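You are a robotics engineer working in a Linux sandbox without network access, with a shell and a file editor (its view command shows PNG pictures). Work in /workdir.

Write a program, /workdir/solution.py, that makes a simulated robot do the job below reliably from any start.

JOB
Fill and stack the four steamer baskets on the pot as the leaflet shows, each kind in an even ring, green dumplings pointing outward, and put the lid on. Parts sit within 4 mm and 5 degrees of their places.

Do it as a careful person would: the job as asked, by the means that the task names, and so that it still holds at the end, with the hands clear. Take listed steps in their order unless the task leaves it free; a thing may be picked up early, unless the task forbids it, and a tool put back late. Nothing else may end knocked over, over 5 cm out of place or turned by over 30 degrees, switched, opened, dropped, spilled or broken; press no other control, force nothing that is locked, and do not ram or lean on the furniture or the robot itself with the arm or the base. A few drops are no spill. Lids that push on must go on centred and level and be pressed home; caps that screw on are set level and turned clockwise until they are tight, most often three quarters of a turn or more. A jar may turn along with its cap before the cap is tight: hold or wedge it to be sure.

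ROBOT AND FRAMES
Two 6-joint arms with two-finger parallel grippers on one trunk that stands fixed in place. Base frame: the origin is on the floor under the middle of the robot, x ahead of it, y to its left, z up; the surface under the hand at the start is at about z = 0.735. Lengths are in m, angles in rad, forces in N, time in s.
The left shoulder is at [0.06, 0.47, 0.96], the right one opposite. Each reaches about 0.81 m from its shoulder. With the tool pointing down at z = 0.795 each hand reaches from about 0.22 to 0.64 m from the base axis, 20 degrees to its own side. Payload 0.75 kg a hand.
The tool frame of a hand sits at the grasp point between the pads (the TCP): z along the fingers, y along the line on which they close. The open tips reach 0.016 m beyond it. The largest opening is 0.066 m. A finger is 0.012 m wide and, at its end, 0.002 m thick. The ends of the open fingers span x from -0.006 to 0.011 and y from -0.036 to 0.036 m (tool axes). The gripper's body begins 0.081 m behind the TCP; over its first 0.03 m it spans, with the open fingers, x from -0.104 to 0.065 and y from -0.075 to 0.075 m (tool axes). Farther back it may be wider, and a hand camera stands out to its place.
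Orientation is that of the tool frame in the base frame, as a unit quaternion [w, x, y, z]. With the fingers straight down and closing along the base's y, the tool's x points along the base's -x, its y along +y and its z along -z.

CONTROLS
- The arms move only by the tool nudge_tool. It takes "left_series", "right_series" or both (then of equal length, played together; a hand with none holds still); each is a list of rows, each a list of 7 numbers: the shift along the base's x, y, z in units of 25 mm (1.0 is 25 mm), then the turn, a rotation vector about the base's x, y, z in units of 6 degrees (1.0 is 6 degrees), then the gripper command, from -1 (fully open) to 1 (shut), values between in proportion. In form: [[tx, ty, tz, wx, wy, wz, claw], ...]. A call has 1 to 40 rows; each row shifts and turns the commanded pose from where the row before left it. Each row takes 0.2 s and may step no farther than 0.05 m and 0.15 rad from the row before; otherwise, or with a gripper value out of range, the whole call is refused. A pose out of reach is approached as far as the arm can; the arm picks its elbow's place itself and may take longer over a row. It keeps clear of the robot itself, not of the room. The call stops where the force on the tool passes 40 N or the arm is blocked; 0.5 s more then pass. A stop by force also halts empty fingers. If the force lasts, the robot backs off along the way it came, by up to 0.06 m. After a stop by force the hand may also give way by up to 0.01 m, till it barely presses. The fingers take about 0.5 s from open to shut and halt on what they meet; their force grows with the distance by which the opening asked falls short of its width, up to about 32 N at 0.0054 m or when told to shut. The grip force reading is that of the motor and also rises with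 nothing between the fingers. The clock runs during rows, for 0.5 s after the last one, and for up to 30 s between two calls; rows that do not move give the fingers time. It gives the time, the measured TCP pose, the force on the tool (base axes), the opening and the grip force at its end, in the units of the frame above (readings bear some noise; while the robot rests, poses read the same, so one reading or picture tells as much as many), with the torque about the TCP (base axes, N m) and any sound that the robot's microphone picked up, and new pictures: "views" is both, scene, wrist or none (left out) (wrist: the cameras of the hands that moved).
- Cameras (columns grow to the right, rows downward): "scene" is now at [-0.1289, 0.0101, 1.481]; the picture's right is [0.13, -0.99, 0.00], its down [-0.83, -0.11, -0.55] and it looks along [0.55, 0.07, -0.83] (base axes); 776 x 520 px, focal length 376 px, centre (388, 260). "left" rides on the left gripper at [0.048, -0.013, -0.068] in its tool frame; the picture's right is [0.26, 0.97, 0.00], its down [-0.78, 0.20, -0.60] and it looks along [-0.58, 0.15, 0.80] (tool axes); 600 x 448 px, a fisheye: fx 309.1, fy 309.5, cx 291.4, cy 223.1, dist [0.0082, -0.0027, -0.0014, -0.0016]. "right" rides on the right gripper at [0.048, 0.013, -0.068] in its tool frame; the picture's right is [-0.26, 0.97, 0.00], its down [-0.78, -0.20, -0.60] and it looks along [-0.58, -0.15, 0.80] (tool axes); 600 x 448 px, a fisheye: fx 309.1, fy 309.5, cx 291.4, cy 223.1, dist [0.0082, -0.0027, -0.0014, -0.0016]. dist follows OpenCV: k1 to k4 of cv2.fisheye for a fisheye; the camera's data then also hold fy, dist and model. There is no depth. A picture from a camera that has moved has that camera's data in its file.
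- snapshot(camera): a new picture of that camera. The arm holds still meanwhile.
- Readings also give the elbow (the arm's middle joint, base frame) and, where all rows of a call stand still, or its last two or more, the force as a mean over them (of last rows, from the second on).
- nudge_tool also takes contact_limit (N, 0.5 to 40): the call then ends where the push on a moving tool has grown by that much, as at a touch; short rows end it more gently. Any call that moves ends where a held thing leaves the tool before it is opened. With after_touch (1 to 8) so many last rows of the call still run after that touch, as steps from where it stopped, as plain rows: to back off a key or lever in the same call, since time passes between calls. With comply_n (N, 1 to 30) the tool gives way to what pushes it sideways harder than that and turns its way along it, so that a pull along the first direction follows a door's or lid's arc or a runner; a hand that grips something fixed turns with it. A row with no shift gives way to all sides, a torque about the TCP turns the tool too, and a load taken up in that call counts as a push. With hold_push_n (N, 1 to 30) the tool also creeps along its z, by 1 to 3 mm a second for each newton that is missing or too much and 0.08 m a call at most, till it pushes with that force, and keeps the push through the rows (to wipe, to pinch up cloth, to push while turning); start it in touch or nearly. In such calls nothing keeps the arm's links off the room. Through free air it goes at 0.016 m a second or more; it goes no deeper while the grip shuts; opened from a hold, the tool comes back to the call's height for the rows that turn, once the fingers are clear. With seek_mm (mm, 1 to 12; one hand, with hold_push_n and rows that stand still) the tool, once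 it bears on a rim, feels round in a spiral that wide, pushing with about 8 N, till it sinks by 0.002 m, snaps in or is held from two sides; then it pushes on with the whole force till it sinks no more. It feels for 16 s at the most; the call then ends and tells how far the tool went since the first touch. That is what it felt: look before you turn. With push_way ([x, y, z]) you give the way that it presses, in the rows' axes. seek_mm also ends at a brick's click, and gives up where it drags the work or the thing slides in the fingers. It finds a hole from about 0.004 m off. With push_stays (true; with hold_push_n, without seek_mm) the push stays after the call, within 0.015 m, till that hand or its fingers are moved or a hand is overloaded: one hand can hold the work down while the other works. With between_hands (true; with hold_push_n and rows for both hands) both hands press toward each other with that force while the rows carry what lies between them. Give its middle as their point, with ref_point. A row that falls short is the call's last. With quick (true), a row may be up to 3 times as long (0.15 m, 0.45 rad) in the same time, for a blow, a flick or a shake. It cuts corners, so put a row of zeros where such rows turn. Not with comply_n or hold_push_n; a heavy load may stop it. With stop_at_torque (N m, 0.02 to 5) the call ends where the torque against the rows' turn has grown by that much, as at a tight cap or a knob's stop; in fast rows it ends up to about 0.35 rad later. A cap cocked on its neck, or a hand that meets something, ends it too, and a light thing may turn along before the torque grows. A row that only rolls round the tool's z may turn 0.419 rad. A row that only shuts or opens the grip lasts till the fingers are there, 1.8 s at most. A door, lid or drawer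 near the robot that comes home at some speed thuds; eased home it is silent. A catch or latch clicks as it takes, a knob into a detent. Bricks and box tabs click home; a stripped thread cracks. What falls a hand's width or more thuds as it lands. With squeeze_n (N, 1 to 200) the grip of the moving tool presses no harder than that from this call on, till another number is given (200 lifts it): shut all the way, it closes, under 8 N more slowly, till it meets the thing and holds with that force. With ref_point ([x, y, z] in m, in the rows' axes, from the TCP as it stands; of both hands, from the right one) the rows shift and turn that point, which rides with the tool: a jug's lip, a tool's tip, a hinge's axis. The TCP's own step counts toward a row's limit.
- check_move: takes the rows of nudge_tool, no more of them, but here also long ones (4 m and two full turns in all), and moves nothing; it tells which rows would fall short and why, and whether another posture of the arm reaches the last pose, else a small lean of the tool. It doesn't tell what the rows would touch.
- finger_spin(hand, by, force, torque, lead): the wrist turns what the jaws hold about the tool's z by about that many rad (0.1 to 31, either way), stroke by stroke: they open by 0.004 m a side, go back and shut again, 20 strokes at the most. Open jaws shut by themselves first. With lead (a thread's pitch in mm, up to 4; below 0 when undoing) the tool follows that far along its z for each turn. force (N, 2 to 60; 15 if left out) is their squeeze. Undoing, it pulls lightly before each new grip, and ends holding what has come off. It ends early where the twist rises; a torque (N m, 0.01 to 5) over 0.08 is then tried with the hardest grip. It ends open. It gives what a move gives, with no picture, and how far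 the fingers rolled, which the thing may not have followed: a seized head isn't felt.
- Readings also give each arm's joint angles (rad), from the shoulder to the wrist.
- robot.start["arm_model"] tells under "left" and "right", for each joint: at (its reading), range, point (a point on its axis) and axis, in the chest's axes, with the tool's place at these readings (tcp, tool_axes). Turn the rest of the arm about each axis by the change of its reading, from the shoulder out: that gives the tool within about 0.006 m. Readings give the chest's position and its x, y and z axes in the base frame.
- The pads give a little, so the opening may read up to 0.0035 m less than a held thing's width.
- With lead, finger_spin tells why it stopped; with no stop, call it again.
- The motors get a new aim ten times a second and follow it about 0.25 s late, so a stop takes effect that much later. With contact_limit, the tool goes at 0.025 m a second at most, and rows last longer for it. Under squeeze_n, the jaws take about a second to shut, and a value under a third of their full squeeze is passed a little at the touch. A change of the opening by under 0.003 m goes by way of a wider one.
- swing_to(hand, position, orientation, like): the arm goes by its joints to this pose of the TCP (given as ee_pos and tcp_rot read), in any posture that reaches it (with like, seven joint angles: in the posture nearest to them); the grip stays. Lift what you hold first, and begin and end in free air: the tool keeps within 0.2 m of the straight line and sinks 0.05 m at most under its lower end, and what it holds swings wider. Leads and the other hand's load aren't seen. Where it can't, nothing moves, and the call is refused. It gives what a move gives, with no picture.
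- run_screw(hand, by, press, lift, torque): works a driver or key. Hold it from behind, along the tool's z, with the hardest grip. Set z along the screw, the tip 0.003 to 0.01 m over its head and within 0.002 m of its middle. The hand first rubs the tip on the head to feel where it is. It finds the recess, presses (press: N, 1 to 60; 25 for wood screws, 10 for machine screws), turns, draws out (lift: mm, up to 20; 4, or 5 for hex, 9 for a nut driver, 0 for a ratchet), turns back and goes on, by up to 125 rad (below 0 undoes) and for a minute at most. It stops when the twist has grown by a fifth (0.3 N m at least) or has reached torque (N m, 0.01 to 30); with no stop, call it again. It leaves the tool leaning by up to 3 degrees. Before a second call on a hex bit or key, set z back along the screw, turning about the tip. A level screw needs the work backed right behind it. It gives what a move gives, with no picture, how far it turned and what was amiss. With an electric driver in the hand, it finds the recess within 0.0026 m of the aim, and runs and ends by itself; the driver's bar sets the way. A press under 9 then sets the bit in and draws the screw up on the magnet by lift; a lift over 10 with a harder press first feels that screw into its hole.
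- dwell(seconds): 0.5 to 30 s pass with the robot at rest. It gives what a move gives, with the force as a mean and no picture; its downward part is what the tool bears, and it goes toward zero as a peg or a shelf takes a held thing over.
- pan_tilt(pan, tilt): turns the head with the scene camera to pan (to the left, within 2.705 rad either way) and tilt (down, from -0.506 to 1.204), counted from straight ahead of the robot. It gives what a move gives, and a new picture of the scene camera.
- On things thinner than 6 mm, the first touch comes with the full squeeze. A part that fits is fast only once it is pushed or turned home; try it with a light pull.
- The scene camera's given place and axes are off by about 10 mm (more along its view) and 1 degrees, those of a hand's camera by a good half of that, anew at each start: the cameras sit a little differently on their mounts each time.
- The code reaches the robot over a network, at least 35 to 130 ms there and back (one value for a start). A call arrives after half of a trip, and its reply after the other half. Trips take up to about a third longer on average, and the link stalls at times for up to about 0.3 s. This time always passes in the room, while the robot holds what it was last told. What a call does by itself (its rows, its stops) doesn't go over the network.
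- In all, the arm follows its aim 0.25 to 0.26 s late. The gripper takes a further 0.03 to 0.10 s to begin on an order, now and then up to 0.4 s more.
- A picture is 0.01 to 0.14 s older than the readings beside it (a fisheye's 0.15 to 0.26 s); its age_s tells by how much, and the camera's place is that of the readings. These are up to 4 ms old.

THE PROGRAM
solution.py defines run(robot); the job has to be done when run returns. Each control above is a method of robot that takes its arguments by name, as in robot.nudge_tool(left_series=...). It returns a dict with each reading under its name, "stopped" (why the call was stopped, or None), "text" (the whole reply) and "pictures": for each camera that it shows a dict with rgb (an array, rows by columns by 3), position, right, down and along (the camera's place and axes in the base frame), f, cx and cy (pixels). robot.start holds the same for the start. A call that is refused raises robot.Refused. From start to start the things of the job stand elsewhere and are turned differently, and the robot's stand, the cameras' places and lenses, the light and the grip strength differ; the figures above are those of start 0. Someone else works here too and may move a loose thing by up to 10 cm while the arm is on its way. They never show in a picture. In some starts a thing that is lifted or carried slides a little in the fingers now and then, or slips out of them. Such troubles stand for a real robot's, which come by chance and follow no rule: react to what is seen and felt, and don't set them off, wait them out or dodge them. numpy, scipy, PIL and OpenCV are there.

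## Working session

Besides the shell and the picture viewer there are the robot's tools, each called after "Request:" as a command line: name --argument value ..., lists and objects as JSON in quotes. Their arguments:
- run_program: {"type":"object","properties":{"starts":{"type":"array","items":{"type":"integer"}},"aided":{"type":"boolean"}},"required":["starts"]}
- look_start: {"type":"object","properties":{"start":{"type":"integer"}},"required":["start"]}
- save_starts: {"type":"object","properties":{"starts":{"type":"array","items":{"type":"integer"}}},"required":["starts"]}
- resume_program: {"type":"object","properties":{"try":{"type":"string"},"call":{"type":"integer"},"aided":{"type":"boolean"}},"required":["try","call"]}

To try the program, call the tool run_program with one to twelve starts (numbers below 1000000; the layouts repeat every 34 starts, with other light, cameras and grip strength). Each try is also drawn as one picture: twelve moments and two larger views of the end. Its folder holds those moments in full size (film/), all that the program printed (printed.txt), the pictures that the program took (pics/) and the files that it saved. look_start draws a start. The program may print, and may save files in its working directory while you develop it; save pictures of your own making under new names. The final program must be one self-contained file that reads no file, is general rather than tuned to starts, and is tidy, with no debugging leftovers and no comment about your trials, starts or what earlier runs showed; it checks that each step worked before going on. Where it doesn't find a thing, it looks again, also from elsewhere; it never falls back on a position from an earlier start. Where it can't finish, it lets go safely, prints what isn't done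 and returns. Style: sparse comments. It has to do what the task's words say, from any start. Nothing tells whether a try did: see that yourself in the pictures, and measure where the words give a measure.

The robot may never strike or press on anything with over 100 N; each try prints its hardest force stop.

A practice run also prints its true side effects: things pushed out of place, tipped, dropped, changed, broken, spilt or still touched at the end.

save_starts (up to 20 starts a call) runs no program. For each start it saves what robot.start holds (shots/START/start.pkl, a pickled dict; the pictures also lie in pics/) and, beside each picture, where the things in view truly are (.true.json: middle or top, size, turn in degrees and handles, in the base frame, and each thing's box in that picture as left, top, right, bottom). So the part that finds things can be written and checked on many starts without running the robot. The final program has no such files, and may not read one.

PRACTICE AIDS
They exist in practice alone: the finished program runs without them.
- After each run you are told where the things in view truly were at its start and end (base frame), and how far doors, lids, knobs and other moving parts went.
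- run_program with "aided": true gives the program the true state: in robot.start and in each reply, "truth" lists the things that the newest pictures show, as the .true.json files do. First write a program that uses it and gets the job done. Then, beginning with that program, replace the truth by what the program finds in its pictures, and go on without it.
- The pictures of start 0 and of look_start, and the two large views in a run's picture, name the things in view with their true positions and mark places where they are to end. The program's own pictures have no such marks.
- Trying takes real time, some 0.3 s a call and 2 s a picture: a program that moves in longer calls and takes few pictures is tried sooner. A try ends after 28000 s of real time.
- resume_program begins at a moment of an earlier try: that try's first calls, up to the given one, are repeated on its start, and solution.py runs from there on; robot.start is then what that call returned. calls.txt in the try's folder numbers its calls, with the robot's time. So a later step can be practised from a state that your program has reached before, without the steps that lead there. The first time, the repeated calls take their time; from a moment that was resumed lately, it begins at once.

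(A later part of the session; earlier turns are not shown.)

```bash
cd /workdir/src; sed -n 1,380p f_job.py
```

```text
# ---------------------------------------------------------------- the job

PARK = {"left": np.array([0.33, 0.51, 1.1]), "right": np.array([0.33, -0.48, 1.1])}
HEAD_POSES = [(0.12, 0.92), (0.3, 0.85), (-0.1, 0.98)]
GRIP = np.array([0.002, 0, 0.010])  # the point between the pads that holds, in the tool frame
WALL_OPENING, WALL_RADIUS, WALL_SHIFT = 0.028, 0.076, -0.0025
SQUEEZE = 10  # N
GRIP_WIDTHS = {"bun": (0.036, 0.049), "cone": (0.0366, 0.0387), "dumpling": (0.018, 0.048), "purse": (0.025, 0.038),
               "basket": (0.003, 0.012), "lid": (0.018, 0.034), "pot": (0.001, 0.014)}
YAWS = np.arange(24) * np.pi / 12


def gripping(point, R):
    return point - R @ GRIP, R


def raised(pose, height):
    return pose[0] + height * UP, pose[1]


def level(yaw):
    return turn(yaw * UP)


def turn_by_slats(view, thing):
    if thing.kind == "basket":
        yaw, clearness = slat_angle(view, thing)
        if clearness > 0.7:
            thing.R = thing.R @ level(wrap(yaw - thing.yaw, np.pi))


def fills(piece, slot):
    askew = abs(wrap(piece.yaw - slot.yaw, np.pi)) * (piece.kind == "dumpling")
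    return apart(piece.p, slot.p) < 0.0025 and askew < 0.055


class Job:
    def __init__(self, robot):
        self.robot = robot
        self.left, self.right, self.head = Arm(robot, "left"), Arm(robot, "right"), Head(robot)
        self.room = Room()
        self.pot = self.lid = None
        self.baskets = []  # not yet on the pot
        self.stack = []  # the pot and what is on it
        self.filling = []  # the pieces in the top basket
        self.phantoms = []  # pieces that a close look didn't bear out
        self.cone_height = {self.left: 0.0097, self.right: 0.0097}  # of the grip over a cone's foot

    @property
    def troubles(self):
        return Mishap, self.robot.Refused, ValueError, IndexError

    # ------------------------------------------------------------ moving

    def go(self, arm, p, R, **options):
        arm.move(*self.room.route(arm, p, R), **options)

    def park(self, arm):
        if np.linalg.norm(arm.p - PARK[arm.side]) > 0.02:
            self.go(arm, PARK[arm.side], facing(0))

    def descend(self, arm, above, pose):
        """Goes down from above to the pose, and makes sure that nothing held the hand up."""
        arm.move(*self.room.route(arm, *above), pose, pace=0.02, exact=True)
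        if np.linalg.norm(arm.p - pose[0]) > 0.005:
            raise Mishap(f"something is in the {arm.side} hand's way")

    def take(self, arm, thing):
        narrowest, widest = GRIP_WIDTHS[thing.kind]
        if thing.kind == "cone":
            caught = arm.pinch(widest, narrowest)
            self.cone_height[arm] -= 0.001 * (not caught)
        else:
            arm.set_fingers(0, squeeze_n=SQUEEZE if thing.kind in FOOD else 200)
            caught = narrowest < arm.width < widest
        if not caught:
            arm.set_fingers(min(max(arm.width + 0.01, widest), OPEN))
            raise Mishap(f"the {arm.side} hand missed the {thing.kind}")
        arm.held = thing.seen_from(arm.p, arm.R)
        if thing.kind != "pot":
            arm.held.p[1] = np.sign(arm.held.p[1]) * WALL_RADIUS * (thing.kind == "basket")
        arm.load, arm.grip, arm.slipped = thing, arm.width, False
        self.room.things.remove(thing)

    def let_go(self, arm, opening):
        thing, placed = arm.load, arm.held.moved(arm.p, arm.R)
        thing.p, thing.R = placed.p, placed.R
        arm.held = None
        arm.set_fingers(min(opening, OPEN))
        self.room.things.append(thing)

    def recover(self):
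        """Empties the hands and draws them up."""
        for arm in (self.left, self.right):
            arm.rest()
            if arm.held and not arm.holds():
                arm.load.p = at_height(arm.held.moved(arm.p, arm.R).p, MAT + HEIGHT.get(arm.load.kind, 0))
                arm.load.R, arm.held = np.eye(3), None
                self.room.things.append(arm.load)
            if arm.held and arm.held.kind == "pot":
                self.let_go(arm, WALL_OPENING)
            if arm.p[2] < PARK[arm.side][2] - 0.03:
                arm.move(arm.pulled_in(arm.p + 0.05 * UP, arm.R), pace=0.02)
        for arm in (self.right, self.left):
            if arm.held and arm.held.kind in FOOD:
                self.put_down(arm)
            elif arm.held:
                self.put_vessel(arm.load.p, YAWS)
            self.park(arm)

    def persist(self, step, *arguments, tries=5):
        for attempt in range(tries):
            try:
                if attempt:
                    self.recover()
                return step(*arguments)
            except self.troubles as mishap:
                print(f"{step.__name__}: {mishap}")
                last = mishap
        raise GiveUp(str(last))

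    # ------------------------------------------------------------ looking

    def survey(self):
        """Finds the things and calibrates the arms and cameras on them."""
        for arm in (self.left, self.right):
            arm.move((PARK[arm.side], facing(0)))
        for pan, tilt in HEAD_POSES:
            self.robot.pan_tilt(pan=pan, tilt=tilt)
            overview = self.head.shoot()
            view = self.head.view(overview)
            pots = [pot for pot in find_vessels([view], "pot") if handle_angle(view, pot)[1] > 0.4]
            lids = find_vessels([view], "lid")
            if pots and lids and len(find_vessels([view], "basket")) >= 3:
                break
        else:
            raise Mishap("the pot, the lid and the baskets aren't all in sight")
        cells = find_field(view, lids[0], pots[0]).cells & (GRID[..., 1] < pots[0].p[1])

        def landmarks(view):
            return find_vessels([view], "basket")[:4] + find_vessels([view], "lid")[:1] + \
                [piece for kind in ("cone", "dumpling", "purse") for piece in find_food(view, kind, cells)]

        marks, shots = landmarks(view), [overview]
        for arm, kinds, heights in ((self.left, ["basket"], (0.95, 1.04)), (self.right, FOOD, (0.89, 0.96))):
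            middle = np.mean([mark.p for mark in marks if mark.kind in kinds], 0)
            heading = arm.heading(middle)
            middle = arm.shoulder + min(apart(middle, arm.shoulder), 0.43) * way(heading)
            poses = [(at_height(middle - 0.075 * way(heading + roll), heights[k % 2]), facing(heading + roll))
                     for k, roll in enumerate((2.3, 1.15, 0, -1.15, -2.3))]
            towards = arm.heading(lids[0].p)
            poses.append(arm.pulled_in(at_height(lids[0].p - 0.04 * way(towards), 0.9), facing(towards)))
            own = []
            for pose in poses:
                arm.move(pose)
                own.append(arm.shoot())
            arm.eye, arm.eye_axes, quality = locate_eye([shot.picture for shot in own], arm.eye, arm.eye_axes, arm.width)
            arm.move((PARK[arm.side], facing(0)))
            if quality < 0.6:
                raise Mishap(f"the {arm.side} camera doesn't show the fingers")
            shots += own
        if min(calibrate(shots, marks, landmarks).values()) < 8:
            raise Mishap("the cameras don't agree")
        for arm in (self.left, self.right):
            arm.rest()
        view = self.head.view(overview)
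        views = [view] + [self.left.view(shot) for shot in shots if shot.source is self.left]
        self.baskets = find_vessels(views, "basket")[:4]
        if len(self.baskets) < 4:
            raise Mishap("not all baskets are in sight")
        self.pot, self.lid = (refine([view], thing, resting(thing.kind)).thing for thing in
                              (min(find_vessels([view], old.kind) or [old], key=lambda new: apart(new.p, old.p))
                               for old in (pots[0], lids[0])))
        self.pot.R = level(handle_angle(view, self.pot)[0])
        for basket in self.baskets:
            fitted = refine(views, basket, resting("basket", 0.01, 0.1)).thing
            yaw = max((slat_angle(view, fitted) for view in views), key=lambda found: found[1])[0]
            yaw = max((yaw, yaw + np.pi), key=lambda yaw: lacing(views, fitted, yaw))
            basket.p, basket.R = fitted.p, fitted.R @ level(yaw - fitted.yaw)
        self.stack = [self.pot]
        self.room.field = find_field(view, self.lid, self.pot)
        self.room.things = [self.pot, self.lid] + self.baskets
        self.note_food([view])

    def note_food(self, views):
        """Replaces what is known of the loose food by what the views show."""
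        cells = self.room.field.cells
        vessels = self.room.of_kind(*CIRCLES)
        for vessel in vessels:
            cells = cells & ~cells_near(vessel.p, 0.085)
            for view in views:
                view.hide(vessel.body()[::3])
        found = []
        for view in views:
            ground = disc_colour(view, np.array([self.room.field.front + 0.15, self.room.field.right + 0.2, MAT]), 0, 0.13)
            found += [piece for kind in FOOD for piece in find_food(view, kind, cells, MAT, ground)
                      if all(apart(piece.p, other.p) > 0.03 for other in found)]
        for piece in found:
            piece.p = refine([views[0]], Thing(piece.kind, at_height(piece.p, MAT), piece.R), resting(piece.kind)).thing.p
        self.room.things = vessels + self.filling + found
        return found

    def loose_pieces(self, kind):
        self.park(self.right)
        field = self.room.field

        def shown(*views):
            return [piece for piece in self.note_food([*views, self.head.view()]) if piece.kind == kind and
                    all(apart(piece.p, other.p) > 0.01 for other in self.phantoms if other.kind == kind)]

        pieces = shown()
        for arm, x, y in ((self.right, 0.1, field.right + 0.15), (self.right, 0.1, field.right + 0.35),
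                          (self.left, 0.08, self.pot.p[1] - 0.15), (self.left, 0.08, self.pot.p[1] + 0.2)):
            if pieces:
                break
            self.go(arm, *arm.pulled_in(np.array([field.front + x, y, 0.97]), facing(0)))
            view = arm.view()
            self.park(arm)
            pieces = shown(view)
        if not pieces:
            self.phantoms = []
            raise Mishap(f"no {kind} is in sight")
        return pieces

    def spot(self, view, thing):
        """Corrects a thing's place by the view, even if it was moved; False if it doesn't show."""
        tight = resting(thing.kind, 0.0007) if thing.kind in FOOD else resting(thing.kind, 0.003, 0.03)
        fit = refine([view], thing, tight)
        if fit.quality < 0.8:
            fit = max(fit, search(view, thing, 0.025, tight), key=lambda fit: fit.quality * fit.good)
        if fit.quality < (0.8 if thing.kind in CIRCLES else 0.55):
            loose = refine([view], fit.thing, resting(thing.kind, 0.008, 0.12))
            fit = loose if loose.quality > fit.quality + 0.1 else fit
        near = thing.kind in FOOD or apart(fit.thing.p, thing.p) < 0.012
        if not fit.good or not (near or looks_right(view, fit.thing)):
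            found = find_food(view, thing.kind, cells_near(thing.p, 0.14), thing.p[2]) if thing.kind in FOOD else \
                find_vessels([view], thing.kind, thing.p[2], 0.7) + find_vessels([view], thing.kind, None, 0.7)
            others = [other for other in self.room.of_kind(thing.kind) if other is not thing]
            found = [new for new in found if all(np.linalg.norm(new.p - other.p) > 0.025 for other in others)]
            if not found:
                return False
            fit = refine([view], min(found, key=lambda new: np.linalg.norm(new.p - thing.p)), tight)
        if thing in self.stack:
            for other in self.filling + self.stack[:-1]:
                other.p = other.p + at_height(fit.thing.p - thing.p, 0)
        keep = 0 if thing.kind == "dumpling" else thing.yaw - fit.thing.yaw
        thing.p, thing.R = fit.thing.p, fit.thing.R @ level(keep)
        return True

    def look_down_on(self, vessel, yaws=YAWS, shift=-0.02):
        """A view of the vessel from above by the left hand, by which its place is corrected."""
        arm = self.left
        for height in (0.09, 0.09, 0.16, 0.09):
            options = []
            for yaw in yaws:
                p = vessel.p + shift * way(yaw) + height * UP
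                pose = arm.pulled_in(p, facing(yaw))
                short = p - pose[0]
                options.append((30 * np.linalg.norm(short) - 25 * short @ way(yaw), [pose]))
            plan = self.room.choose(arm, options, hand_points(OPEN))
            if plan is None:
                continue
            arm.aim_fingers(OPEN)
            self.go(arm, *plan[1][0])
            view, before = arm.view(), vessel.p
            if not self.spot(view, vessel):
                self.park(arm)
                self.spot(self.head.view(), vessel)
            elif np.linalg.norm(vessel.p - before) < 0.025:
                if not self.filling:
                    turn_by_slats(view, vessel)
                return view
        raise Mishap(f"the {vessel.kind} isn't in sight")

    def check_hold(self, arm, view):
        """Corrects where the held thing sits in the fingers; False if it doesn't show clearly."""
        kind = arm.held.kind
        spread = (0.004, 0.001, 0.003, 0.02, 0.06, 0.1 * (kind == "dumpling")) if kind in FOOD else \
            (0.002, 0.0005, 0.002, 0.015, 0.03, 0.02 * (kind == "basket"))
        about_grip = np.eye(6)
        about_grip[:3, 3:] = np.cross(np.eye(3), arm.held.p - GRIP).T
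        freedom = np.kron(np.eye(2), arm.R) @ about_grip @ np.diag(spread)
        guess = arm.held.moved(arm.p, arm.R)
        fit = refine([view], guess, freedom)
        if fit.quality < 0.8:
            slid = [Thing(kind, guess.p - slide * UP, guess.R) for slide in np.arange(0, 0.013 if kind in FOOD else 0.025, 0.004)]
            loose = max((refine([view], thing, scale * freedom, (reach, 8, 5, 3, 2, 2))
                         for thing in slid for scale, reach in ((1, 10), (2.5, 20))), key=lambda fit: fit.quality)
            fit = loose if loose.quality > fit.quality + 0.15 else fit
        if fit.quality > 0.5:
            turn_by_slats(view, fit.thing)
            arm.held = fit.thing.seen_from(arm.p, arm.R)
        return fit.quality > 0.5

    def check_load(self, arm):
        """Makes sure that the thing is still in the hand."""
        if not arm.holds() or arm.mean_squeeze() < LIGHT_HOLD and not self.check_hold(arm, arm.view()):
            arm.slipped = True
            raise Mishap(f"the {arm.held.kind} has left the {arm.side} hand")

    # ------------------------------------------------------------ food

    def grasp_plan(self, arm, piece):
        """How to take a piece: cost, poses above it and at it, and the opening."""
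        inside = piece in self.filling
        height = max(self.cone_height[arm], 0.007) if piece.kind == "cone" else 0.012
        leans = np.arange(0, 1, 0.05) if arm is self.right else [0]
        yaws = YAWS if piece.kind != "dumpling" else piece.yaw + (YAWS if arm is self.right else np.array([0, np.pi]))
        for margin in (0.008,) if inside else (0.02, 0.01):
            options = []
            for yaw in yaws:
                askew = abs(np.sin(yaw - piece.yaw)) * (piece.kind == "dumpling")
                for lean in leans:
                    if askew < 0.9 and (lean == 0 or np.cos(yaw - arm.heading(piece.p)) > 0.4):
                        pose = gripping(piece.p + (height + 0.004 * np.sin(lean)) * UP, facing(yaw, lean))
                        above = pose[0] + 0.056 * UP - 0.02 * np.sin(lean) * way(yaw), pose[1]
                        options.append((3 * lean + 2 * askew, [above, pose]))
            opening = min(FOOD[piece.kind].width + margin, OPEN)
            plan = self.room.choose(arm, options, hand_points(opening), [piece])
            if plan:
                askew = abs(plan[1][1][1][:, 1] @ piece.R[:, 0]) * (piece.kind == "dumpling")
                return plan[0], plan[1], opening + 0.015 * askew
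        return None

    def pick(self, arm, piece):
        for _ in range(3):
            plan = self.grasp_plan(arm, piece)
            if plan is None:
                break
            arm.aim_fingers(plan[2])
            self.go(arm, *plan[1][0])
            before = piece.p
            if not self.spot(arm.view(), piece):
                self.phantoms.append(piece)
                raise Mishap(f"the {piece.kind} isn't where it was")
            plan = self.grasp_plan(arm, piece)
            if plan and np.linalg.norm(piece.p - before) < 0.015:
                above, pose = plan[1]
                self.descend(arm, above, pose)
                yaw = bearing(pose[1][:, 1]) - np.pi / 2
                piece.R = piece.R @ level(yaw - piece.yaw - wrap(yaw - piece.yaw, np.pi) * (piece.kind == "dumpling"))
                self.take(arm, piece)
                if piece in self.filling:
                    self.filling.remove(piece)
                arm.move(raised(pose, 0.012), pace=0.006)
                arm.move(above, pace=0.025)
                return self.check_load(arm)
        raise Mishap(f"the {arm.side} hand can't get at the {piece.kind}")

    def release_plan(self, arm, places, height):
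        """Of places (cost, point, yaw) for the held piece, the poses above the best one and at it."""
        held = arm.held
        options = []
        for cost, point, yaw in places:
            R = level(yaw) @ held.R.T
            pose = point + 0.0007 * UP - R @ held.p, R
            options.append((cost, [raised(pose, height), pose]))
        plan = self.room.choose(arm, options, np.vstack([hand_points(arm.width + 0.009), held.body()[::3]]))
        if plan is None:
            raise Mishap(f"there is no room to put the {held.kind} down")
        return plan[1]

    def put_down(self, arm):
        """Stands the held piece on a free spot of the mat that both arms reach."""
        cells = GRID[::4, ::4].reshape(-1, 3) + MAT * UP
        reach = np.max([np.hypot(*(cells - each.shoulder)[:, :2].T) for each in (self.left, self.right)], 0)
        cells, reach = (part[(reach < 0.572) & (cells[:, 0] > self.room.field.front + 0.04)] for part in (cells, reach))
        free = np.min([np.hypot(*(cells - thing.p)[:, :2].T) - (0.16 if thing.kind in CIRCLES else 0.03)
                       for thing in self.room.things], 0)
        costs = 60 * np.maximum(0.06 - free, 0) + 10 * reach + 30 * np.maximum(self.room.field.front + 0.06 - cells[:, 0], 0)
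        places = [(costs[k], cells[k], yaw) for k in np.argsort(costs)[:12:3] for yaw in YAWS]
        above, pose = self.release_plan(arm, places, 0.05)
        self.go(arm, *above)
        arm.move(pose, pace=0.02)
        self.let_go(arm, arm.width + 0.016)
        arm.load.p, arm.load.R = at_height(arm.load.p, MAT), level(arm.load.yaw)
        arm.move(above)

    def fetch(self, kind):
        """Takes a piece into the left hand, by way of the right one if it lies too far."""
```

```bash
cd /workdir/src; sed -n 380,720p f_job.py
```

```text
        """Takes a piece into the left hand, by way of the right one if it lies too far."""
        pieces = self.loose_pieces(kind)
        piece = next((piece for piece in pieces if self.grasp_plan(self.left, piece)), None)
        if piece is None:
            pieces.sort(key=lambda piece: apart(piece.p, self.right.shoulder))
            piece = next((piece for piece in pieces if self.grasp_plan(self.right, piece)), pieces[0])
            self.pick(self.right, piece)
            self.put_down(self.right)
            self.park(self.right)
        self.pick(self.left, piece)

    def slots(self, kind):
        """The places of the ring in the top basket; the first lies square to the pot's handles."""
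        food = FOOD[kind]
        angles = self.pot.yaw + np.pi / 2 + np.arange(food.count) * 2 * np.pi / food.count
        return [Thing(kind, self.stack[-1].p - FLOOR * UP + food.ring * way(angle), level(angle)) for angle in angles]

    def empty_slots(self, kind):
        return [slot for slot in self.slots(kind) if not any(fills(piece, slot) for piece in self.filling)]

    def strays(self, kind):
        return [piece for piece in self.filling if not any(fills(piece, slot) for slot in self.slots(kind))]

    def inspect(self, kind):
        """Notes what is in the top basket; what seems amiss is looked at from a second side."""
        basket, expected, views = self.stack[-1], len(self.filling), []
        for _ in range(2):
            side = bearing(self.left.R[:, 1]) - np.pi / 2
            yaws = [yaw for yaw in YAWS if not views or np.cos(yaw - side) < 0]
            views.append(self.look_down_on(basket, yaws))
            floor, tight, fits = basket.p[2] - FLOOR, resting(kind, 0.0007), []
            for view in views:
                ground = disc_colour(view, basket.p, 0.074, 0.078) - RIM_OVER_MAT
                for piece in find_food(view, kind, cells_near(basket.p, 0.07), floor, ground) + self.filling:
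                    guess = Thing(kind, at_height(piece.p, floor), level(piece.yaw))
                    fits.append(refine(views, search(view, guess, 0.008, tight).thing, tight, (3, 2, 2)))
            found = distinct([fit for fit in fits if fit.good], 0.022)
            self.room.things = [thing for thing in self.room.things if thing not in self.filling] + found
            self.filling = found
            if len(found) == expected and not self.strays(kind):
                break

    def place(self, kind):
        arm, basket = self.left, self.stack[-1]

        def plan(slots):
            here = arm.held.moved(arm.p, arm.R).p
            turns = (0, np.pi) if kind == "dumpling" else np.r_[np.linspace(-0.45, 0.45, 7), np.pi]
            places = [(min(abs(off), 0.5) + 20 * apart(slot.p, here), slot.p, slot.yaw + np.pi + off)
                      for slot in slots for off in turns]
            return self.release_plan(arm, places, FLOOR + 0.016)

        self.go(arm, *plan(self.empty_slots(kind))[0])
        view = arm.view()
        if not self.check_hold(arm, view):
            self.check_load(arm)
        view.hide(arm.held.moved(arm.p, arm.R).body()[::5])
        fit = refine([view], basket, resting("basket", 0.002, 0.01))
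        if fit.quality < 0.4 or apart(fit.thing.p, basket.p) > 0.006:
            raise Mishap("the basket isn't where it was")
        basket.p = (basket.p + fit.thing.p) / 2
        above, pose = plan(self.empty_slots(kind))
        self.descend(arm, above, pose)
        self.let_go(arm, arm.width + 0.009)
        self.filling.append(arm.load)
        arm.move(above, pace=0.02)

    def add_piece(self, kind):
        """Puts one more piece in its place; True if the ring is complete."""
        self.inspect(kind)
        if not self.empty_slots(kind):
            return True
        if self.strays(kind):
            self.pick(self.left, self.strays(kind)[0])
        else:
            self.fetch(kind)
        self.place(kind)
        return False

    def fill(self, kind):
        if not any(self.persist(self.add_piece, kind) for _ in range(FOOD[kind].count + 9)):
            raise GiveUp(f"the {kind}s don't sit in their places")

    # ------------------------------------------------------------ vessels

    def seat(self, vessel, host):
        """Where a basket or the lid is to sit; the host is another vessel or that place itself."""
        return host.p + (HEIGHT[vessel.kind] - FOOT) * UP if isinstance(host, Thing) else host

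    def vessel_plan(self, vessel, seat, yaws):
        """A grasp that also allows putting the vessel on the seat: the poses above it and at it, and the opening."""
        if vessel.kind == "lid":
            grasps = [gripping((KNOB_TOP - 0.009) * UP, facing(yaw)) for yaw in YAWS]
        else:
            grasps = [gripping(WALL_RADIUS * way(angle) + WALL_SHIFT * way(yaw) - 0.02 * UP, facing(yaw))
                      for angle in YAWS for yaw in (angle + np.pi / 2, angle - np.pi / 2)]
        spare = 0.008 * way(self.left.heading(seat)) + 0.03 * UP
        options = []
        for p, R in grasps:
            pose = vessel.p + vessel.R @ p, vessel.R @ R
            above = pose[0] + 0.05 * vessel.R[:, 2], pose[1]
            unseen = vessel.kind == "basket" and p @ R[:, 1] > 0
            for yaw in yaws:
                end = seat + level(yaw) @ p, level(yaw) @ R
                reach = max(apart(each[0], self.left.shoulder) for each in (pose, end))
                options.append((3 * reach + 0.3 * unseen, [above, pose, (end[0] + spare, end[1]), end]))
        opening = 0.046 if vessel.kind == "lid" else WALL_OPENING
        skip = [thing for thing in self.room.things if apart(thing.p, vessel.p) < 0.03]
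        plan = self.room.choose(self.left, options, hand_points(opening), skip)
        return plan and (plan[1][0], plan[1][1], opening)

    def pick_vessel(self, vessel, seat, yaws):
        arm = self.left
        self.look_down_on(vessel)
        for _ in range(3):
            plan = self.vessel_plan(vessel, seat, yaws)
            if plan is None:
                break
            arm.aim_fingers(plan[2])
            self.go(arm, *plan[0])
            before = Thing(vessel.kind, vessel.p, vessel.R)
            fit = refine([arm.view()], vessel, resting(vessel.kind, 0.002, 0.01), (12, 8, 5, 3, 2))
            if fit.quality < 0.6 or apart(fit.thing.p, vessel.p) > 0.008:
                self.look_down_on(vessel)
                continue
            vessel.p = fit.thing.p
            above, pose = ((p + vessel.p - before.p, R) for p, R in plan[:2])
            self.descend(arm, above, pose)
            self.take(arm, vessel)
            firm = arm.held.p[2]
            arm.move(raised(pose, 0.012), arm.pulled_in(*raised(pose, 0.04)), pace=0.012)
            self.check_hold(arm, arm.view())
            if arm.held.p[2] > firm + 0.008:
                raise Mishap(f"the {vessel.kind} has slid in the fingers")
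            return self.check_load(arm)
        raise Mishap(f"the left hand can't get at the {vessel.kind}")

    def put_vessel(self, host, yaws):
        arm = self.left
        vessel = arm.load

        def plan():
            options = []
            for yaw in yaws:
                R = level(yaw) @ arm.held.R.T
                pose = self.seat(vessel, host) - R @ arm.held.p, R
                swing = np.linalg.norm(rotvec(R @ arm.R.T))
                options.append((apart(pose[0], arm.shoulder) + 0.03 * swing, [raised(pose, 0.022), pose]))
            best = self.room.choose(arm, options, hand_points(arm.width + 0.016))
            if best is None:
                raise Mishap(f"there is no way to put the {vessel.kind} down")
            return best[1]

        self.go(arm, *arm.pulled_in(*raised(plan()[0], 0.018)))
        self.check_hold(arm, arm.view())
        if isinstance(host, Thing):
            self.check_host(host)
        above, pose = plan()
        arm.move(*self.room.route(arm, *above), raised(pose, FOOT + 0.002), pace=0.015, exact=True)
        arm.move(raised(pose, -0.001), pace=0.004)
        if arm.p[2] > pose[0][2] + FOOT + 0.005:
            raise Mishap(f"something is in the {vessel.kind}'s way")
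        self.let_go(arm, arm.width + 0.016)
        arm.move(arm.pulled_in(pose[0] + 0.045 * UP, pose[1]), pace=0.02)

    def check_host(self, host):
        """Makes sure that the vessel under the held one is still there."""
        arm, view = self.left, self.head.view()
        view.hide(arm.held.moved(arm.p, arm.R).body()[::3])
        view.hide(arm.p + hand_points(arm.width) @ arm.R.T)
        fit = refine([view], host, resting(host.kind), (3, 2, 2))
        if fit.seen > 0.15 and (fit.quality < 0.3 or apart(fit.thing.p, host.p) > 0.009):
            raise Mishap(f"the {host.kind} isn't where it was")
        if fit.seen > 0.15 and fit.quality > 0.7 and apart(fit.thing.p, host.p) > 0.004:
            host.p = at_height(fit.thing.p, host.p[2])

    def move_vessel(self, vessel, host, yaw=None):
        """Puts a basket or the lid on the host; on the stack it has to go home."""
        nested = isinstance(host, Thing)
        if nested and apart(vessel.p, host.p) > 0.1:
            self.look_down_on(host)
        self.pick_vessel(vessel, self.seat(vessel, host), YAWS[::3] if yaw is None else [yaw])
        self.put_vessel(host, YAWS if yaw is None else [yaw])
        self.look_down_on(vessel)
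        if nested:
            height, tilt = (0.003, 0.025) if host in self.stack else (0.009, 0.12)
            if abs(vessel.p[2] - self.seat(vessel, host)[2]) > height or vessel.tilt > tilt:
                raise Mishap(f"the {vessel.kind} doesn't sit in the {host.kind}")
            host.p = at_height(vessel.p, host.p[2])
        if yaw is not None and abs(wrap(vessel.yaw - yaw)) > 0.06:
            raise Mishap(f"the {vessel.kind} sits askew")

    def drag_pot(self, goal):
        """Draws the pot, which is too heavy to lift, over the mat to where the left arm can work above it."""
        arm, pot = self.left, self.pot
        if not arm.held:
            self.look_down_on(pot)
            if apart(pot.p, goal) < 0.012:
                return True
            options = []
            for angle in YAWS:
                for sense in (-1, 1):
                    for lean in (0, 0.06, 0.12, 0.18):
                        R = turn(lean * way(angle + np.pi / 2)) @ facing(angle + sense * np.pi / 2)
                        pose = gripping(pot.p + 0.076 * way(angle) - 0.014 * UP, R)
                        if abs(np.sin(angle - pot.yaw)) > 0.55:
                            cost = 5 * lean - way(angle) @ unit(goal - pot.p)
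                            options.append((cost, [(pose[0] - 0.04 * R[:, 2], R), pose, (pose[0] + goal - pot.p, R)]))
            plan = self.room.choose(arm, options, hand_points(WALL_OPENING), [pot])
            if plan is None:
                raise Mishap("the left hand can't get at the pot")
            arm.aim_fingers(WALL_OPENING)
            self.go(arm, *plan[1][0])
            self.descend(arm, *plan[1][:2])
            self.take(arm, pot)
        start = arm.held.moved(arm.p, arm.R)
        outline = np.vstack([0.076 * compass(24) - 0.06 * UP, 0.082 * compass(24) - 0.012 * UP] +
                            [np.array([(0.098, 0.022, -0.022), (0.098, -0.022, -0.022)]) * [end, 1, 1] for end in (-1, 1)])
        outline = outline @ start.R.T

        def cost(via):
            path = np.vstack([np.linspace(start.p, via, 12)[2:], np.linspace(via, goal, 12)])
            gaps = self.room.distances((path[:, None] + outline).reshape(-1, 3)).reshape(len(path), -1).min(1)
            return apart(start.p, via) + apart(via, goal) + 20 * np.maximum(0.015 - gaps, 0).mean()

        ticks = np.linspace(-0.5, 0.5, 11) * apart(start.p, goal)
        via = min(((start.p + goal) / 2 + (x, y, 0) for x in ticks for y in ticks), key=cost)
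        p, R = arm.p, arm.R
        arm.move(*((at_height(p + point - start.p, p[2]), R) for point in (via, goal)), pace=0.012)
        self.let_go(arm, WALL_OPENING)
        pot.p, pot.R = at_height(pot.p, MAT + HEIGHT["pot"]), level(pot.yaw)
        arm.move((arm.p - 0.05 * R[:, 2], R), pace=0.02)
        return False

    def make_room(self):
        """Clears a spot near the left arm and the mat between the arms, and brings the pot to that spot."""
        first = min(self.baskets, key=lambda basket: apart(basket.p, self.lid.p))
        spot = at_height(first.p, self.pot.p[2])
        hosts = [basket for basket in self.baskets if basket is not first and basket.tilt < 0.04]
        for vessel, order in ((first, self.pot.p), (self.lid, self.left.shoulder)):
            hosts.sort(key=lambda host: apart(host.p, order))
            host = next((host for host in hosts if self.vessel_plan(vessel, self.seat(vessel, host), YAWS[::3])), None)
            if host is None:
                raise GiveUp(f"there is no place to set the {vessel.kind} aside")
            self.persist(self.move_vessel, vessel, host)
            hosts.remove(host)

        def cost(p):
            ends = [p + end * 0.02 * self.pot.R[:, 0] for end in (-1, 1)]
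            gap = min(apart(end, basket.p) for end in ends for basket in self.baskets) - 0.162
            return apart(p, spot) + 5 * max(0.022 - gap, 0) + 5 * max(apart(p, self.left.shoulder) - 0.435, 0)

        ticks = np.arange(-0.06, 0.061, 0.005)
        goal = min((spot + (x, y, 0) for x in ticks for y in ticks), key=cost)
        for _ in range(4):
            if self.persist(self.drag_pot, goal):
                break
        if apart(self.pot.p, self.left.shoulder) > 0.46:
            raise GiveUp("the pot doesn't come within reach")
        self.persist(self.find_handles)

    def find_handles(self):
        """The baskets and the rings are set square to the pot's handles."""
        yaws = self.pot.yaw + np.r_[-0.3, 0, 0.3, np.pi - 0.3, np.pi, np.pi + 0.3]
        yaw, clearness = handle_angle(self.look_down_on(self.pot, yaws, 0.07), self.pot)
        if clearness < 0.35:
            self.park(self.left)
            yaw, clearness = handle_angle(self.head.view(), self.pot)
        if clearness > 0.35:
            self.pot.R = level(yaw)
        self.pot.R = level(wrap(self.pot.yaw + np.pi / 2, np.pi) - np.pi / 2)

    def add_basket(self):
        def covered(basket):
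            return any(apart(other.p, basket.p) < 0.1 and other.p[2] > basket.p[2] + 0.008
                       for other in self.baskets + [self.lid])

        if all(covered(basket) for basket in self.baskets):
            ticks = np.arange(-0.1, 0.26, 0.01)
            spots = [at_height(self.pot.p + (x, y + 0.1, 0), MAT + HEIGHT["lid"]) for x in ticks for y in ticks]

            def cost(p):
                gap = min(apart(p, thing.p) - 0.16 - 0.03 * (thing is self.pot) for thing in self.baskets + [self.pot])
                behind = 0.45 - abs(self.left.heading(p) - self.left.heading(self.pot.p))
                return apart(p, self.left.shoulder) + 20 * max(0.02 - gap, 0) + 2 * max(behind, 0) + \
                    20 * max(self.room.field.front + 0.09 - p[0], 0) + 20 * max(p[1] - self.pot.p[1] - 0.17, 0)

            self.persist(self.move_vessel, self.lid, min(spots, key=cost))
        basket = min((basket for basket in self.baskets if not covered(basket)),
                     key=lambda basket: self.left.heading(basket.p))
        self.persist(self.move_vessel, basket, self.stack[-1], self.pot.yaw)
        self.baskets.remove(basket)
        self.cover(basket)

    def cover(self, vessel):
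        self.room.things = [thing for thing in self.room.things if thing not in self.filling]
        self.filling = []
        self.stack.append(vessel)

    def put_lid_on(self):
        self.persist(self.move_vessel, self.lid, self.stack[-1])
        self.cover(self.lid)

    def steps(self):
        yield "finding the things", lambda: self.persist(self.survey, tries=3)
        yield "bringing the pot within reach", self.make_room
        for kind in FOOD:
            yield f"the basket for the {kind}s", self.add_basket
            yield f"the {kind}s", lambda kind=kind: self.fill(kind)
        yield "the lid", self.put_lid_on

    def withdraw(self):
        """Leaves the hands empty and clear, whatever has happened."""
        for _ in range(3):
            with suppress(*self.troubles):
                return self.recover()
        for arm in (self.left, self.right):
            if arm.held:
                with suppress(*self.troubles):
                    arm.play([(0, 0, -0.4, 0, 0, 0)] * 40, contact_limit=10)
                with suppress(*self.troubles):
                    self.let_go(arm, arm.width + 0.016)
            with suppress(*self.troubles):
                arm.play([(0, 0, 0.8, 0, 0, 0)] * 5)


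def run(robot):
    job = Job(robot)
    steps = list(job.steps())
    for done, (_, step) in enumerate(steps):
        try:
            step()
        except Exception as reason:
            print(f"Stopped ({reason}). Not done: " + ", ".join(name for name, _ in steps[done:]))
            break
    else:
        print("All four baskets are filled and stacked, and the lid is on.")
    job.withdraw()
```

```bash
cd /workdir/src; cat a_geom.py e_room.py d_calibrate.py t_debug.py; cat ../build.py
```

```text
"""Fills and stacks four steamer baskets on their pot and puts the lid on."""
from contextlib import suppress
from dataclasses import dataclass, field

import cv2
import numpy as np
from scipy.optimize import least_squares
from scipy.spatial.transform import Rotation

UP = np.array([0.0, 0.0, 1.0])
MAT = 0.747
OPEN = 0.066


class Mishap(Exception):
    """A step didn't work and may be tried again."""


class GiveUp(Exception):
    pass


# ---------------------------------------------------------------- geometry

def turn(vector):
    return cv2.Rodrigues(np.array(vector, float))[0]


def rotvec(matrix):
    return Rotation.from_matrix(matrix).as_rotvec()


def wrap(angle, period=2 * np.pi):
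    return (angle + period / 2) % period - period / 2


def unit(v):
    return v / (np.linalg.norm(v, axis=-1, keepdims=True) + 1e-12)


def way(angle):
    return np.stack([np.cos(angle), np.sin(angle), np.zeros_like(angle)], -1)


def bearing(v):
    return np.arctan2(v[1], v[0])


def apart(a, b):
    return np.hypot(a[0] - b[0], a[1] - b[1])


def at_height(p, z):
    return np.array([p[0], p[1], z])


def compass(count):
    return way(np.arange(count) * 2 * np.pi / count)


def facing(yaw, lean=0.0):
    """Fingers down and the camera looking along yaw; lean swings the tips that way."""
    return turn(yaw * UP) @ turn([0, -lean, 0]) @ np.diag([-1.0, 1.0, -1.0])


# ---------------------------------------------------------------- keeping clear

def block(xs, ys, zs):
    return np.array([(x, y, z) for x in xs for y in ys for z in zs]) / 1000


HAND_BODY = np.vstack([block((-28, 0, 28), range(-78, 79, 26), (-78, -110, -140)),
                       block((-107, -80, -54), (-30, 0, 30), (-78, -110, -140)),
                       block((45, 68), (-33, -11, 11, 33), (-58, -81, -110, -140))])
LEAFLET_LEAN, LEAFLET_TOP, BOX_TOP = 0.5, 1.02, 0.81
WALLS = (-0.335, 1.055)  # the table's ends, counted from the right edge of the mat


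def hand_points(width):
    depth = np.linspace(0, 0.09, 10)
    return np.vstack([HAND_BODY] + [
        np.c_[x, side * (width / 2 + y), 0.018 - depth] for side in (-1, 1)
        for x in (-0.0023 - 0.34 * np.minimum(depth, 0.072), 0.0075 + 0.21 * depth)
        for y in (0.09 * depth, 0.0011 + 0.42 * np.minimum(depth, 0.058))])


def tubes(thing):
    """Upright tubes round a thing, as x, y, inner radius, outer radius and top."""
    along = thing.R[:, 0]
    parts = {
        "basket": [(0, 0.072, 0.08, 0.08 * np.sin(thing.tilt))],
        "pot": [(0, 0.072, 0.082, 0), (0.076, -1, 0.027, -0.012), (-0.076, -1, 0.027, -0.012)],
        "lid": [(0, -1, 0.08, 0.006), (0, -1, 0.05, 0.014), (0, -1, 0.015, KNOB_TOP)],
        "bun": [(0, -1, 0.023, 0.022), (0, -1, 0.017, 0.033)],
        "cone": [(0, -1, 0.0195, 0.018), (0, -1, 0.015, 0.034)],
        "dumpling": [(shift, -1, 0.0135, 0.027) for shift in (-0.012, 0, 0.012)],
        "purse": [(0, -1, 0.0175, 0.031)],
    }[thing.kind]
    return [(*(thing.p + shift * along)[:2], inner, outer, thing.p[2] + top) for shift, inner, outer, top in parts]


def outside(*gaps):
    """Signed distance from a body that is bounded by surfaces at these signed distances."""
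    return np.linalg.norm(np.maximum(gaps, 0), axis=0) + np.minimum(np.max(gaps, 0), 0)


class Room:
    """What stands on the table, and the ways round it."""

    def __init__(self):
        self.things = []
        self.field = None

    def of_kind(self, *kinds):
        return [thing for thing in self.things if thing.kind in kinds]

    def distances(self, points, skip=()):
        x, y, z = points.T
        gaps = [z - MAT + 0.008]
        if self.field:
            leaflet = (self.field.back - x) * np.cos(LEAFLET_LEAN) + (z - MAT) * np.sin(LEAFLET_LEAN)
            gaps += [outside(leaflet, y - self.field.left, z - LEAFLET_TOP),
                     outside(y - self.field.right + 0.008, z - BOX_TOP),
                     y - self.field.right - WALLS[0], self.field.right + WALLS[1] - y]
        shapes = [tube for thing in self.things if thing not in skip for tube in tubes(thing)]
        if shapes:
            cx, cy, inner, outer, top = np.array(shapes).T[:, :, None]
            radius = np.hypot(x - cx, y - cy)
            gaps += list(outside(np.maximum(radius - outer, inner - radius), z - top))
        return np.min(gaps, 0)

    def gap(self, arm, q, points, skip, p=None):
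        """How far the points of the tool and the forearm stay from everything."""
        here, R, _, pivots = arm.hand(q)
        shift = 0 if p is None else p - here
        links = np.vstack([np.linspace(pivots[2], pivots[4], 8), np.linspace(pivots[4], here - 0.14 * R[:, 2], 3)])
        gaps = self.distances(np.vstack([links, here + points @ R.T]) + shift, skip)
        return min(gaps[:len(links)].min() - 0.04, gaps[len(links):].min())

    def choose(self, arm, options, points, skip=()):
        """Of options (cost, poses, ...), the cheapest one whose poses are in reach and clear, or None."""
        best, least = None, np.inf
        for option in sorted(options, key=lambda option: option[0]):
            if option[0] >= least:
                break
            aims = [arm.joints(*pose) for pose in option[1]]
            if any(q is None for q in aims):
                continue
            gap = min(self.gap(arm, q, points, skip) for q in aims)
            cost = option[0] + 150 * max(0.01 - gap, 0) + 0.04 * abs(aims[0][5] - arm.q[5]) + \
                2 * max(abs(aims[-1][5]) - 2.8, 0) + 3 * max(0.35 - aims[-1][4], 0)
            if gap > 0.0005 and cost < least:
                best, least = option, cost
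        return best

    def route(self, arm, p, R):
        """Poses that lead to this one, straight or over what is in the way."""
        points = hand_points(max(arm.width, arm.opening))
        if arm.held:
            body = arm.held.body()[::3]
            points = np.vstack([points, body, body + (0.006 if arm.held.kind in FOOD else 0.016) * UP])  # it may slide
        goal = arm.joints(p, R)
        if goal is None:
            raise Mishap(f"a place is out of the {arm.side} arm's reach")
        wanted = min(0.018, self.gap(arm, arm.q, points, ()), self.gap(arm, goal, points, ())) - 0.002
        routes = [[(p, R)]] + [[arm.pulled_in(at_height(arm.p, z), arm.R), arm.pulled_in(at_height(p, z), R), (p, R)]
                               for z in np.arange(max(arm.p[2], p[2]), 1.2, 0.02)]
        best, widest = None, min(0.003, wanted)
        for poses in routes:
            stations = [(arm.p, arm.q)] + [(pose[0], arm.joints(*pose)) for pose in poses]
            if any(q is None for _, q in stations):
                continue
            gap = min(self.gap(arm, qa + (qb - qa) * share, points, (), a + (b - a) * share)
                      for (a, qa), (b, qb) in zip(stations, stations[1:])
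                      for share in np.linspace(0, 1, int(np.linalg.norm(b - a) / 0.015 + np.abs(qb - qa).max() / 0.2) + 2))
            if gap >= wanted:
                return poses
            if gap > widest:
                best, widest = poses, gap
        if best is None:
            raise Mishap(f"the {arm.side} arm has no clear way")
        return best


# ---------------------------------------------------------------- calibration

def pair_up(marks, found):
    """Pairs things found with the marks, allowing for one shift common to all."""
    pairs = [(i, thing, (thing.p - mark.p)[:2]) for i, mark in enumerate(marks) for thing in found
             if thing.kind == mark.kind and apart(thing.p, mark.p) < 0.08]
    groups = [[pair for pair in pairs if apart(pair[2], shift) < 0.022] for _, _, shift in pairs]
    best = max(groups, key=lambda group: len(group) - 10 * np.linalg.norm(group[0][2]), default=[])
    return [(i, thing) for i, thing, _ in best]


def sighting(view, guess):
    """A thing's place in the camera's axes with the root of its weight, or None."""
    fit = refine([view], guess, resting(guess.kind, 0.02, 0.03 * (guess.kind in CIRCLES)), (5, 3, 2, 2))
    if fit.quality < 0.7 or fit.seen < 0.5:
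        return None
    point = (fit.thing.p - view.eye) @ view.axes
    depth = point * (0.004 if guess.kind in CIRCLES else 0.025)
    spread = view.axes.T @ fit.spread[:3, :3] @ view.axes + np.outer(depth, depth) + point @ point * 1e-6 * np.eye(3)
    return point, np.linalg.inv(np.linalg.cholesky(spread))


def adjust(sources, marks, sightings):
    """Fits the errors of the sources and the places of the marks to the sightings; returns each one's misfit."""
    ends = np.cumsum([len(source.errors) for source in sources])
    doubt = np.concatenate([source.DOUBT for source in sources])
    level = np.array([MAT + HEIGHT.get(mark.kind, 0) for mark in marks])
    before = np.array([mark.p for mark in marks])
    shots = {shot for shot, *_ in sightings}

    def misfits(x):
        errors = dict(zip(sources, np.split(x, ends)))
        poses = {shot: shot.source.camera(shot.q, errors[shot.source]) for shot in shots}
        places = x[ends[-1]:].reshape(-1, 3)
        return np.array([root @ ((places[i] - poses[shot][0]) @ poses[shot][1] - point)
                         for shot, i, point, root in sightings])

    def residuals(x, weights, give):
        places = x[ends[-1]:].reshape(-1, 3)
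        return np.r_[(misfits(x) * weights[:, None]).ravel(), x[:ends[-1]] / doubt,
                     (places[:, 2] - level) / give, (places - before).ravel() / 0.1]

    x = np.concatenate([source.errors for source in sources] + [before.ravel()])
    for scale in (100, 20, 6, 3):
        weights = 1 / np.sqrt(1 + (misfits(x) ** 2).sum(1) / scale ** 2)
        give = 0.003 if scale > 10 else np.hypot(0.0004, 0.8 * (x[ends[-1] + 2::3] - level))
        x = least_squares(residuals, x, args=(weights, give), method="lm", max_nfev=3 * (len(x) + 1)).x
    for source, errors in zip(sources, np.split(x, ends)):
        source.errors = errors
    for mark, place in zip(marks, x[ends[-1]:].reshape(-1, 3)):
        mark.p = place
    return np.linalg.norm(misfits(x), axis=1)


def calibrate(shots, marks, detect):
    """Makes all cameras agree about the marks. Returns, by source, how many sightings then fit."""
    sources = list(dict.fromkeys(shot.source for shot in shots))
    views = [shot.source.view(shot) for shot in shots]
    guesses = [pair_up(marks, detect(view)) for view in views]
    for _ in range(3):
        seen = [(shot, i, sighting(view, guess)) for shot, view, pairs in zip(shots, views, guesses)
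                for i, guess in pairs]
        sightings = [(shot, i, *found) for shot, i, found in seen if found]
        misfit = adjust(sources, marks, sightings)
        for shot, view in zip(shots, views):
            view.eye, view.axes = shot.source.camera(shot.q)
        guesses = [[(i, mark) for i, mark in enumerate(marks)
                    if isinstance(shot.source, Head) or apart(mark.p, view.eye) < 0.33]
                   for shot, view in zip(shots, views)]
    return {source: sum(shot.source is source and off < 4 for (shot, *_), off in zip(sightings, misfit))
            for source in sources}




# ======== debugging tail
import os, pickle, time, traceback, functools
_LOG = []; _T = dict(t=0, calls=0, pics=0, depth=0, truth=None)
def _say(s): open('trace.txt', 'a').write('%6.0f c%d %s%s\n' % (_T['t'], _T['calls'], '  ' * _T['depth'], s))
def _f(x): return ' '.join('%.1f' % v for v in np.ravel(x))
def _d(a):
    if isinstance(a, Thing): return '%s(%s y%.1f t%.1f)' % (a.kind, _f(a.p * 1000), np.degrees(a.yaw), np.degrees(a.tilt))
    if isinstance(a, Arm): return a.side[0]
    if isinstance(a, View): return 'v%s' % getattr(a, 'no', '?')
    if isinstance(a, (list, tuple)) and len(a) < 6: return '[' + ','.join(map(_d, a)) + ']'
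    if isinstance(a, np.ndarray): return _f(a * 1000) if a.size == 3 else '..'
    if isinstance(a, float): return '%.3f' % a
    return str(a)[:30] if not isinstance(a, (list, tuple)) else '[%d]' % len(a)
class _Robot:
    def __init__(s, r): s.r = r; s.start = r.start; s.Refused = r.Refused
    def __getattr__(s, n):
        if n.startswith('__') or n == 'r': raise AttributeError(n)
        def call(**k):
            o = getattr(s.r, n)(**k); _T['calls'] += 1; _T['t'] = o.get('t', _T['t']); _T['reply'] = o
            if o.get('truth'): _T['truth'] = o['truth']; pickle.dump((_T['calls'], o['truth']), open('truth.pkl', 'ab'))
            if o.get('stopped') or 'sound' in str(o.get('text', '')).lower() or o.get('sound'): _say('!! %s | %s' % (o.get('stopped'), o.get('sound') or ''))
            for p in (o.get('pictures') or {}).values(): p['no'] = _T['calls']
            return o
        return call
    def __getstate__(s): return {'x': 1}
_vi = View.__init__
def _view_init(s, picture, pose=None): _vi(s, picture, pose); s.no = picture.get('no'); s.picture = picture
View.__init__ = _view_init
def _keep(v, things, tag):
    os.makedirs('dbg', exist_ok=True)
    pickle.dump(dict(pic=dict(v.picture, rgb=cv2.imencode('.png', v.rgb)[1]), pose=(v.eye, v.axes), hidden=cv2.imencode('.png', v.hidden.astype(np.uint8))[1], things=[(t.kind, t.p, t.R) for t in things]), open('dbg/%04d_%s.pkl' % (v.no, tag), 'wb'))
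_refine = refine
def refine(views, guess, *a, **k):
    f = _refine(views, guess, *a, **k); _T['fit'] = f; _T['view'] = views[0]
    import sys
    who = sys._getframe(1).f_code.co_name
    if who in ('spot', 'pick_vessel', 'place', 'check_hold', 'check_host') and len(views) == 1:
        _say('fit v%s %s q%.2f s%.2f d[%s] t%.1f' % (views[0].no, guess.kind, f.quality, f.seen, _f((f.thing.p - guess.p) * 1000), np.degrees(f.thing.tilt))); _keep(views[0], [guess, f.thing], who.strip('<>'))
    return f
def _wrap(cls, name):
    fn = getattr(cls, name)
    @functools.wraps(fn)
    def w(self, *a, **k):
        _say('%s %s' % (name, ' '.join(_d(x) for x in a))); _T['depth'] += 1
        try: r = fn(self, *a, **k)
        except Exception as e: _say('EXC %r' % e); raise
        finally: _T['depth'] -= 1
        if name == 'look_down_on': _say('  -> ' + _d(a[0])); _T['last'] = r
        if name == 'check_hold': h = a[0].held; _T['held'] = _T.get('hold' + a[0].side, h); _say('  -> %s rot[%s]' % (_f(h.p * 1000), _f(np.degrees(rotvec(h.R @ _T['held'].R.T)))) + ' was ' + _f(_T['held'].p * 1000))
        if name == 'find_handles': _say('  -> ' + _d(self.pot) + ' %.2f' % handle_angle(_T['last'], self.pot)[1])
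        if name == 'take': _T['held'] = a[0].held; _T['hold' + a[0].side] = a[0].held; _say('  -> width %.1f force %.1f' % (a[0].width * 1000, _T['reply'][a[0].side + '_grip_force']))
        if name == 'inspect':
            sl = self.slots(a[0]); _keep(_T['last'], self.filling + [self.stack[-1]], 'inspect')
            _say('  -> ' + ' | '.join('%s %.1f' % (_f((p.p - s.p) * 1000), np.degrees(wrap(p.yaw - s.yaw, np.pi))) for p in self.filling for s in [min(sl, key=lambda s: apart(s.p, p.p))]))
        if name == 'note_food': _keep(a[0][0], r, 'food'); _say('  -> ' + ' '.join('%s%d' % (k, sum(p.kind == k for p in r)) for k in FOOD))
        return r
    setattr(cls, name, w)
for _n in 'survey note_food look_down_on check_hold take let_go pick put_down inspect place pick_vessel put_vessel move_vessel drag_pot recover find_handles'.split():
    if hasattr(Job, _n): _wrap(Job, _n)
_move = Arm.move
_lead = Arm.lead
def _ld(self, *a):
    try: _lead(self, *a)
    finally: _T.setdefault('zs', []).append(self.p[2])
Arm.lead = _ld
def _mv(self, *poses, **k):
    c = _T['calls']; _T['zs'] = []
    try: return _move(self, *poses, **k)
    finally: _say('mv %s n%d to %s err[%s] rot%.1f F[%s] w%.1f q4,5,6[%s] calls%d %s' % (self.side[0], len(poses), _f(poses[-1][0] * 1000), _f((self.p - poses[-1][0]) * 1000), np.degrees(np.linalg.norm(rotvec(self.R @ poses[-1][1].T))), ' '.join('%.0f' % x for x in self.force), self.width * 1000, _f(self.q[3:]), _T['calls'] - c, _f((np.array(_T['zs']) - poses[-1][0][2]) * 1000) if len(_T['zs']) > 3 else ''))
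Arm.move = _mv
_ms = Arm.mean_squeeze
def _msq(self):
    r = _ms(self); _say('sq ask %.2f w %.1f f %.1f z %.1f' % (self.opening * 1000, self.width * 1000, r, self.p[2] * 1000)); return r
Arm.mean_squeeze = _msq
def _state(job):
    import io
    class P(pickle.Pickler):
        def persistent_id(s, o): return o.__name__ if isinstance(o, type) and o.__name__ in ('Job', 'Arm', 'Head', 'Room', 'Thing', 'Field', '_Robot') else 'view' if isinstance(o, View) else None
    b = io.BytesIO(); P(b).dump(job); return b.getvalue()
def run(robot):
    robot = _Robot(robot); cfg = CONFIG; first = 0
    if cfg.get('resume'):
        class U(pickle.Unpickler):
            def persistent_load(s, n): return None if n == 'view' else globals()[n]
        import io
        first, _T['calls'], blob = cfg['resume']; job = U(io.BytesIO(blob)).load()
        job.robot = job.left.robot = job.right.robot = job.head.robot = robot
    else: job = Job(robot)
    steps = list(job.steps())
    if cfg.get('exp'): return experiment(job)
    try:
        for done, (name, step) in enumerate(steps):
            if done < first: continue
            if done >= cfg.get('until', 99): break
            _say('==== %d %s' % (done, name)); pickle.dump((done, _T['calls'], _state(job)), open('state%d.pkl' % done, 'wb'))
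            step()
        else: print('DONE', round(_T['t']))
        pickle.dump((done, _T['calls'], _state(job)), open('state%d.pkl' % done, 'wb')) if done == cfg.get('until') else job.withdraw()
    except Exception as e:
        _say(traceback.format_exc()); print('FAILED at', name, repr(e))
import sys,glob,pickle
src=''.join(open(f).read() for f in sorted(glob.glob('/workdir/src/[a-s]_*.py')))
if sys.argv[1:]!=['final']:
    cfg={}
    for a in sys.argv[1:]:
        k,v=a.split('=')
        if k=='resume':
            r,n=v.split(':'); d=glob.glob(f'/workdir/runs/{r}')[0]; cfg[k]=pickle.load(open(f'{d}/state{n}.pkl','rb')); print('try',d.split('/')[-1],'call',cfg[k][1])
        else: cfg[k]=eval(v)
    src+='\nCONFIG = %r\n'%cfg+open('/workdir/src/t_debug.py').read()
open('/workdir/solution.py','w').write(src); compile(src,'s','exec')
```

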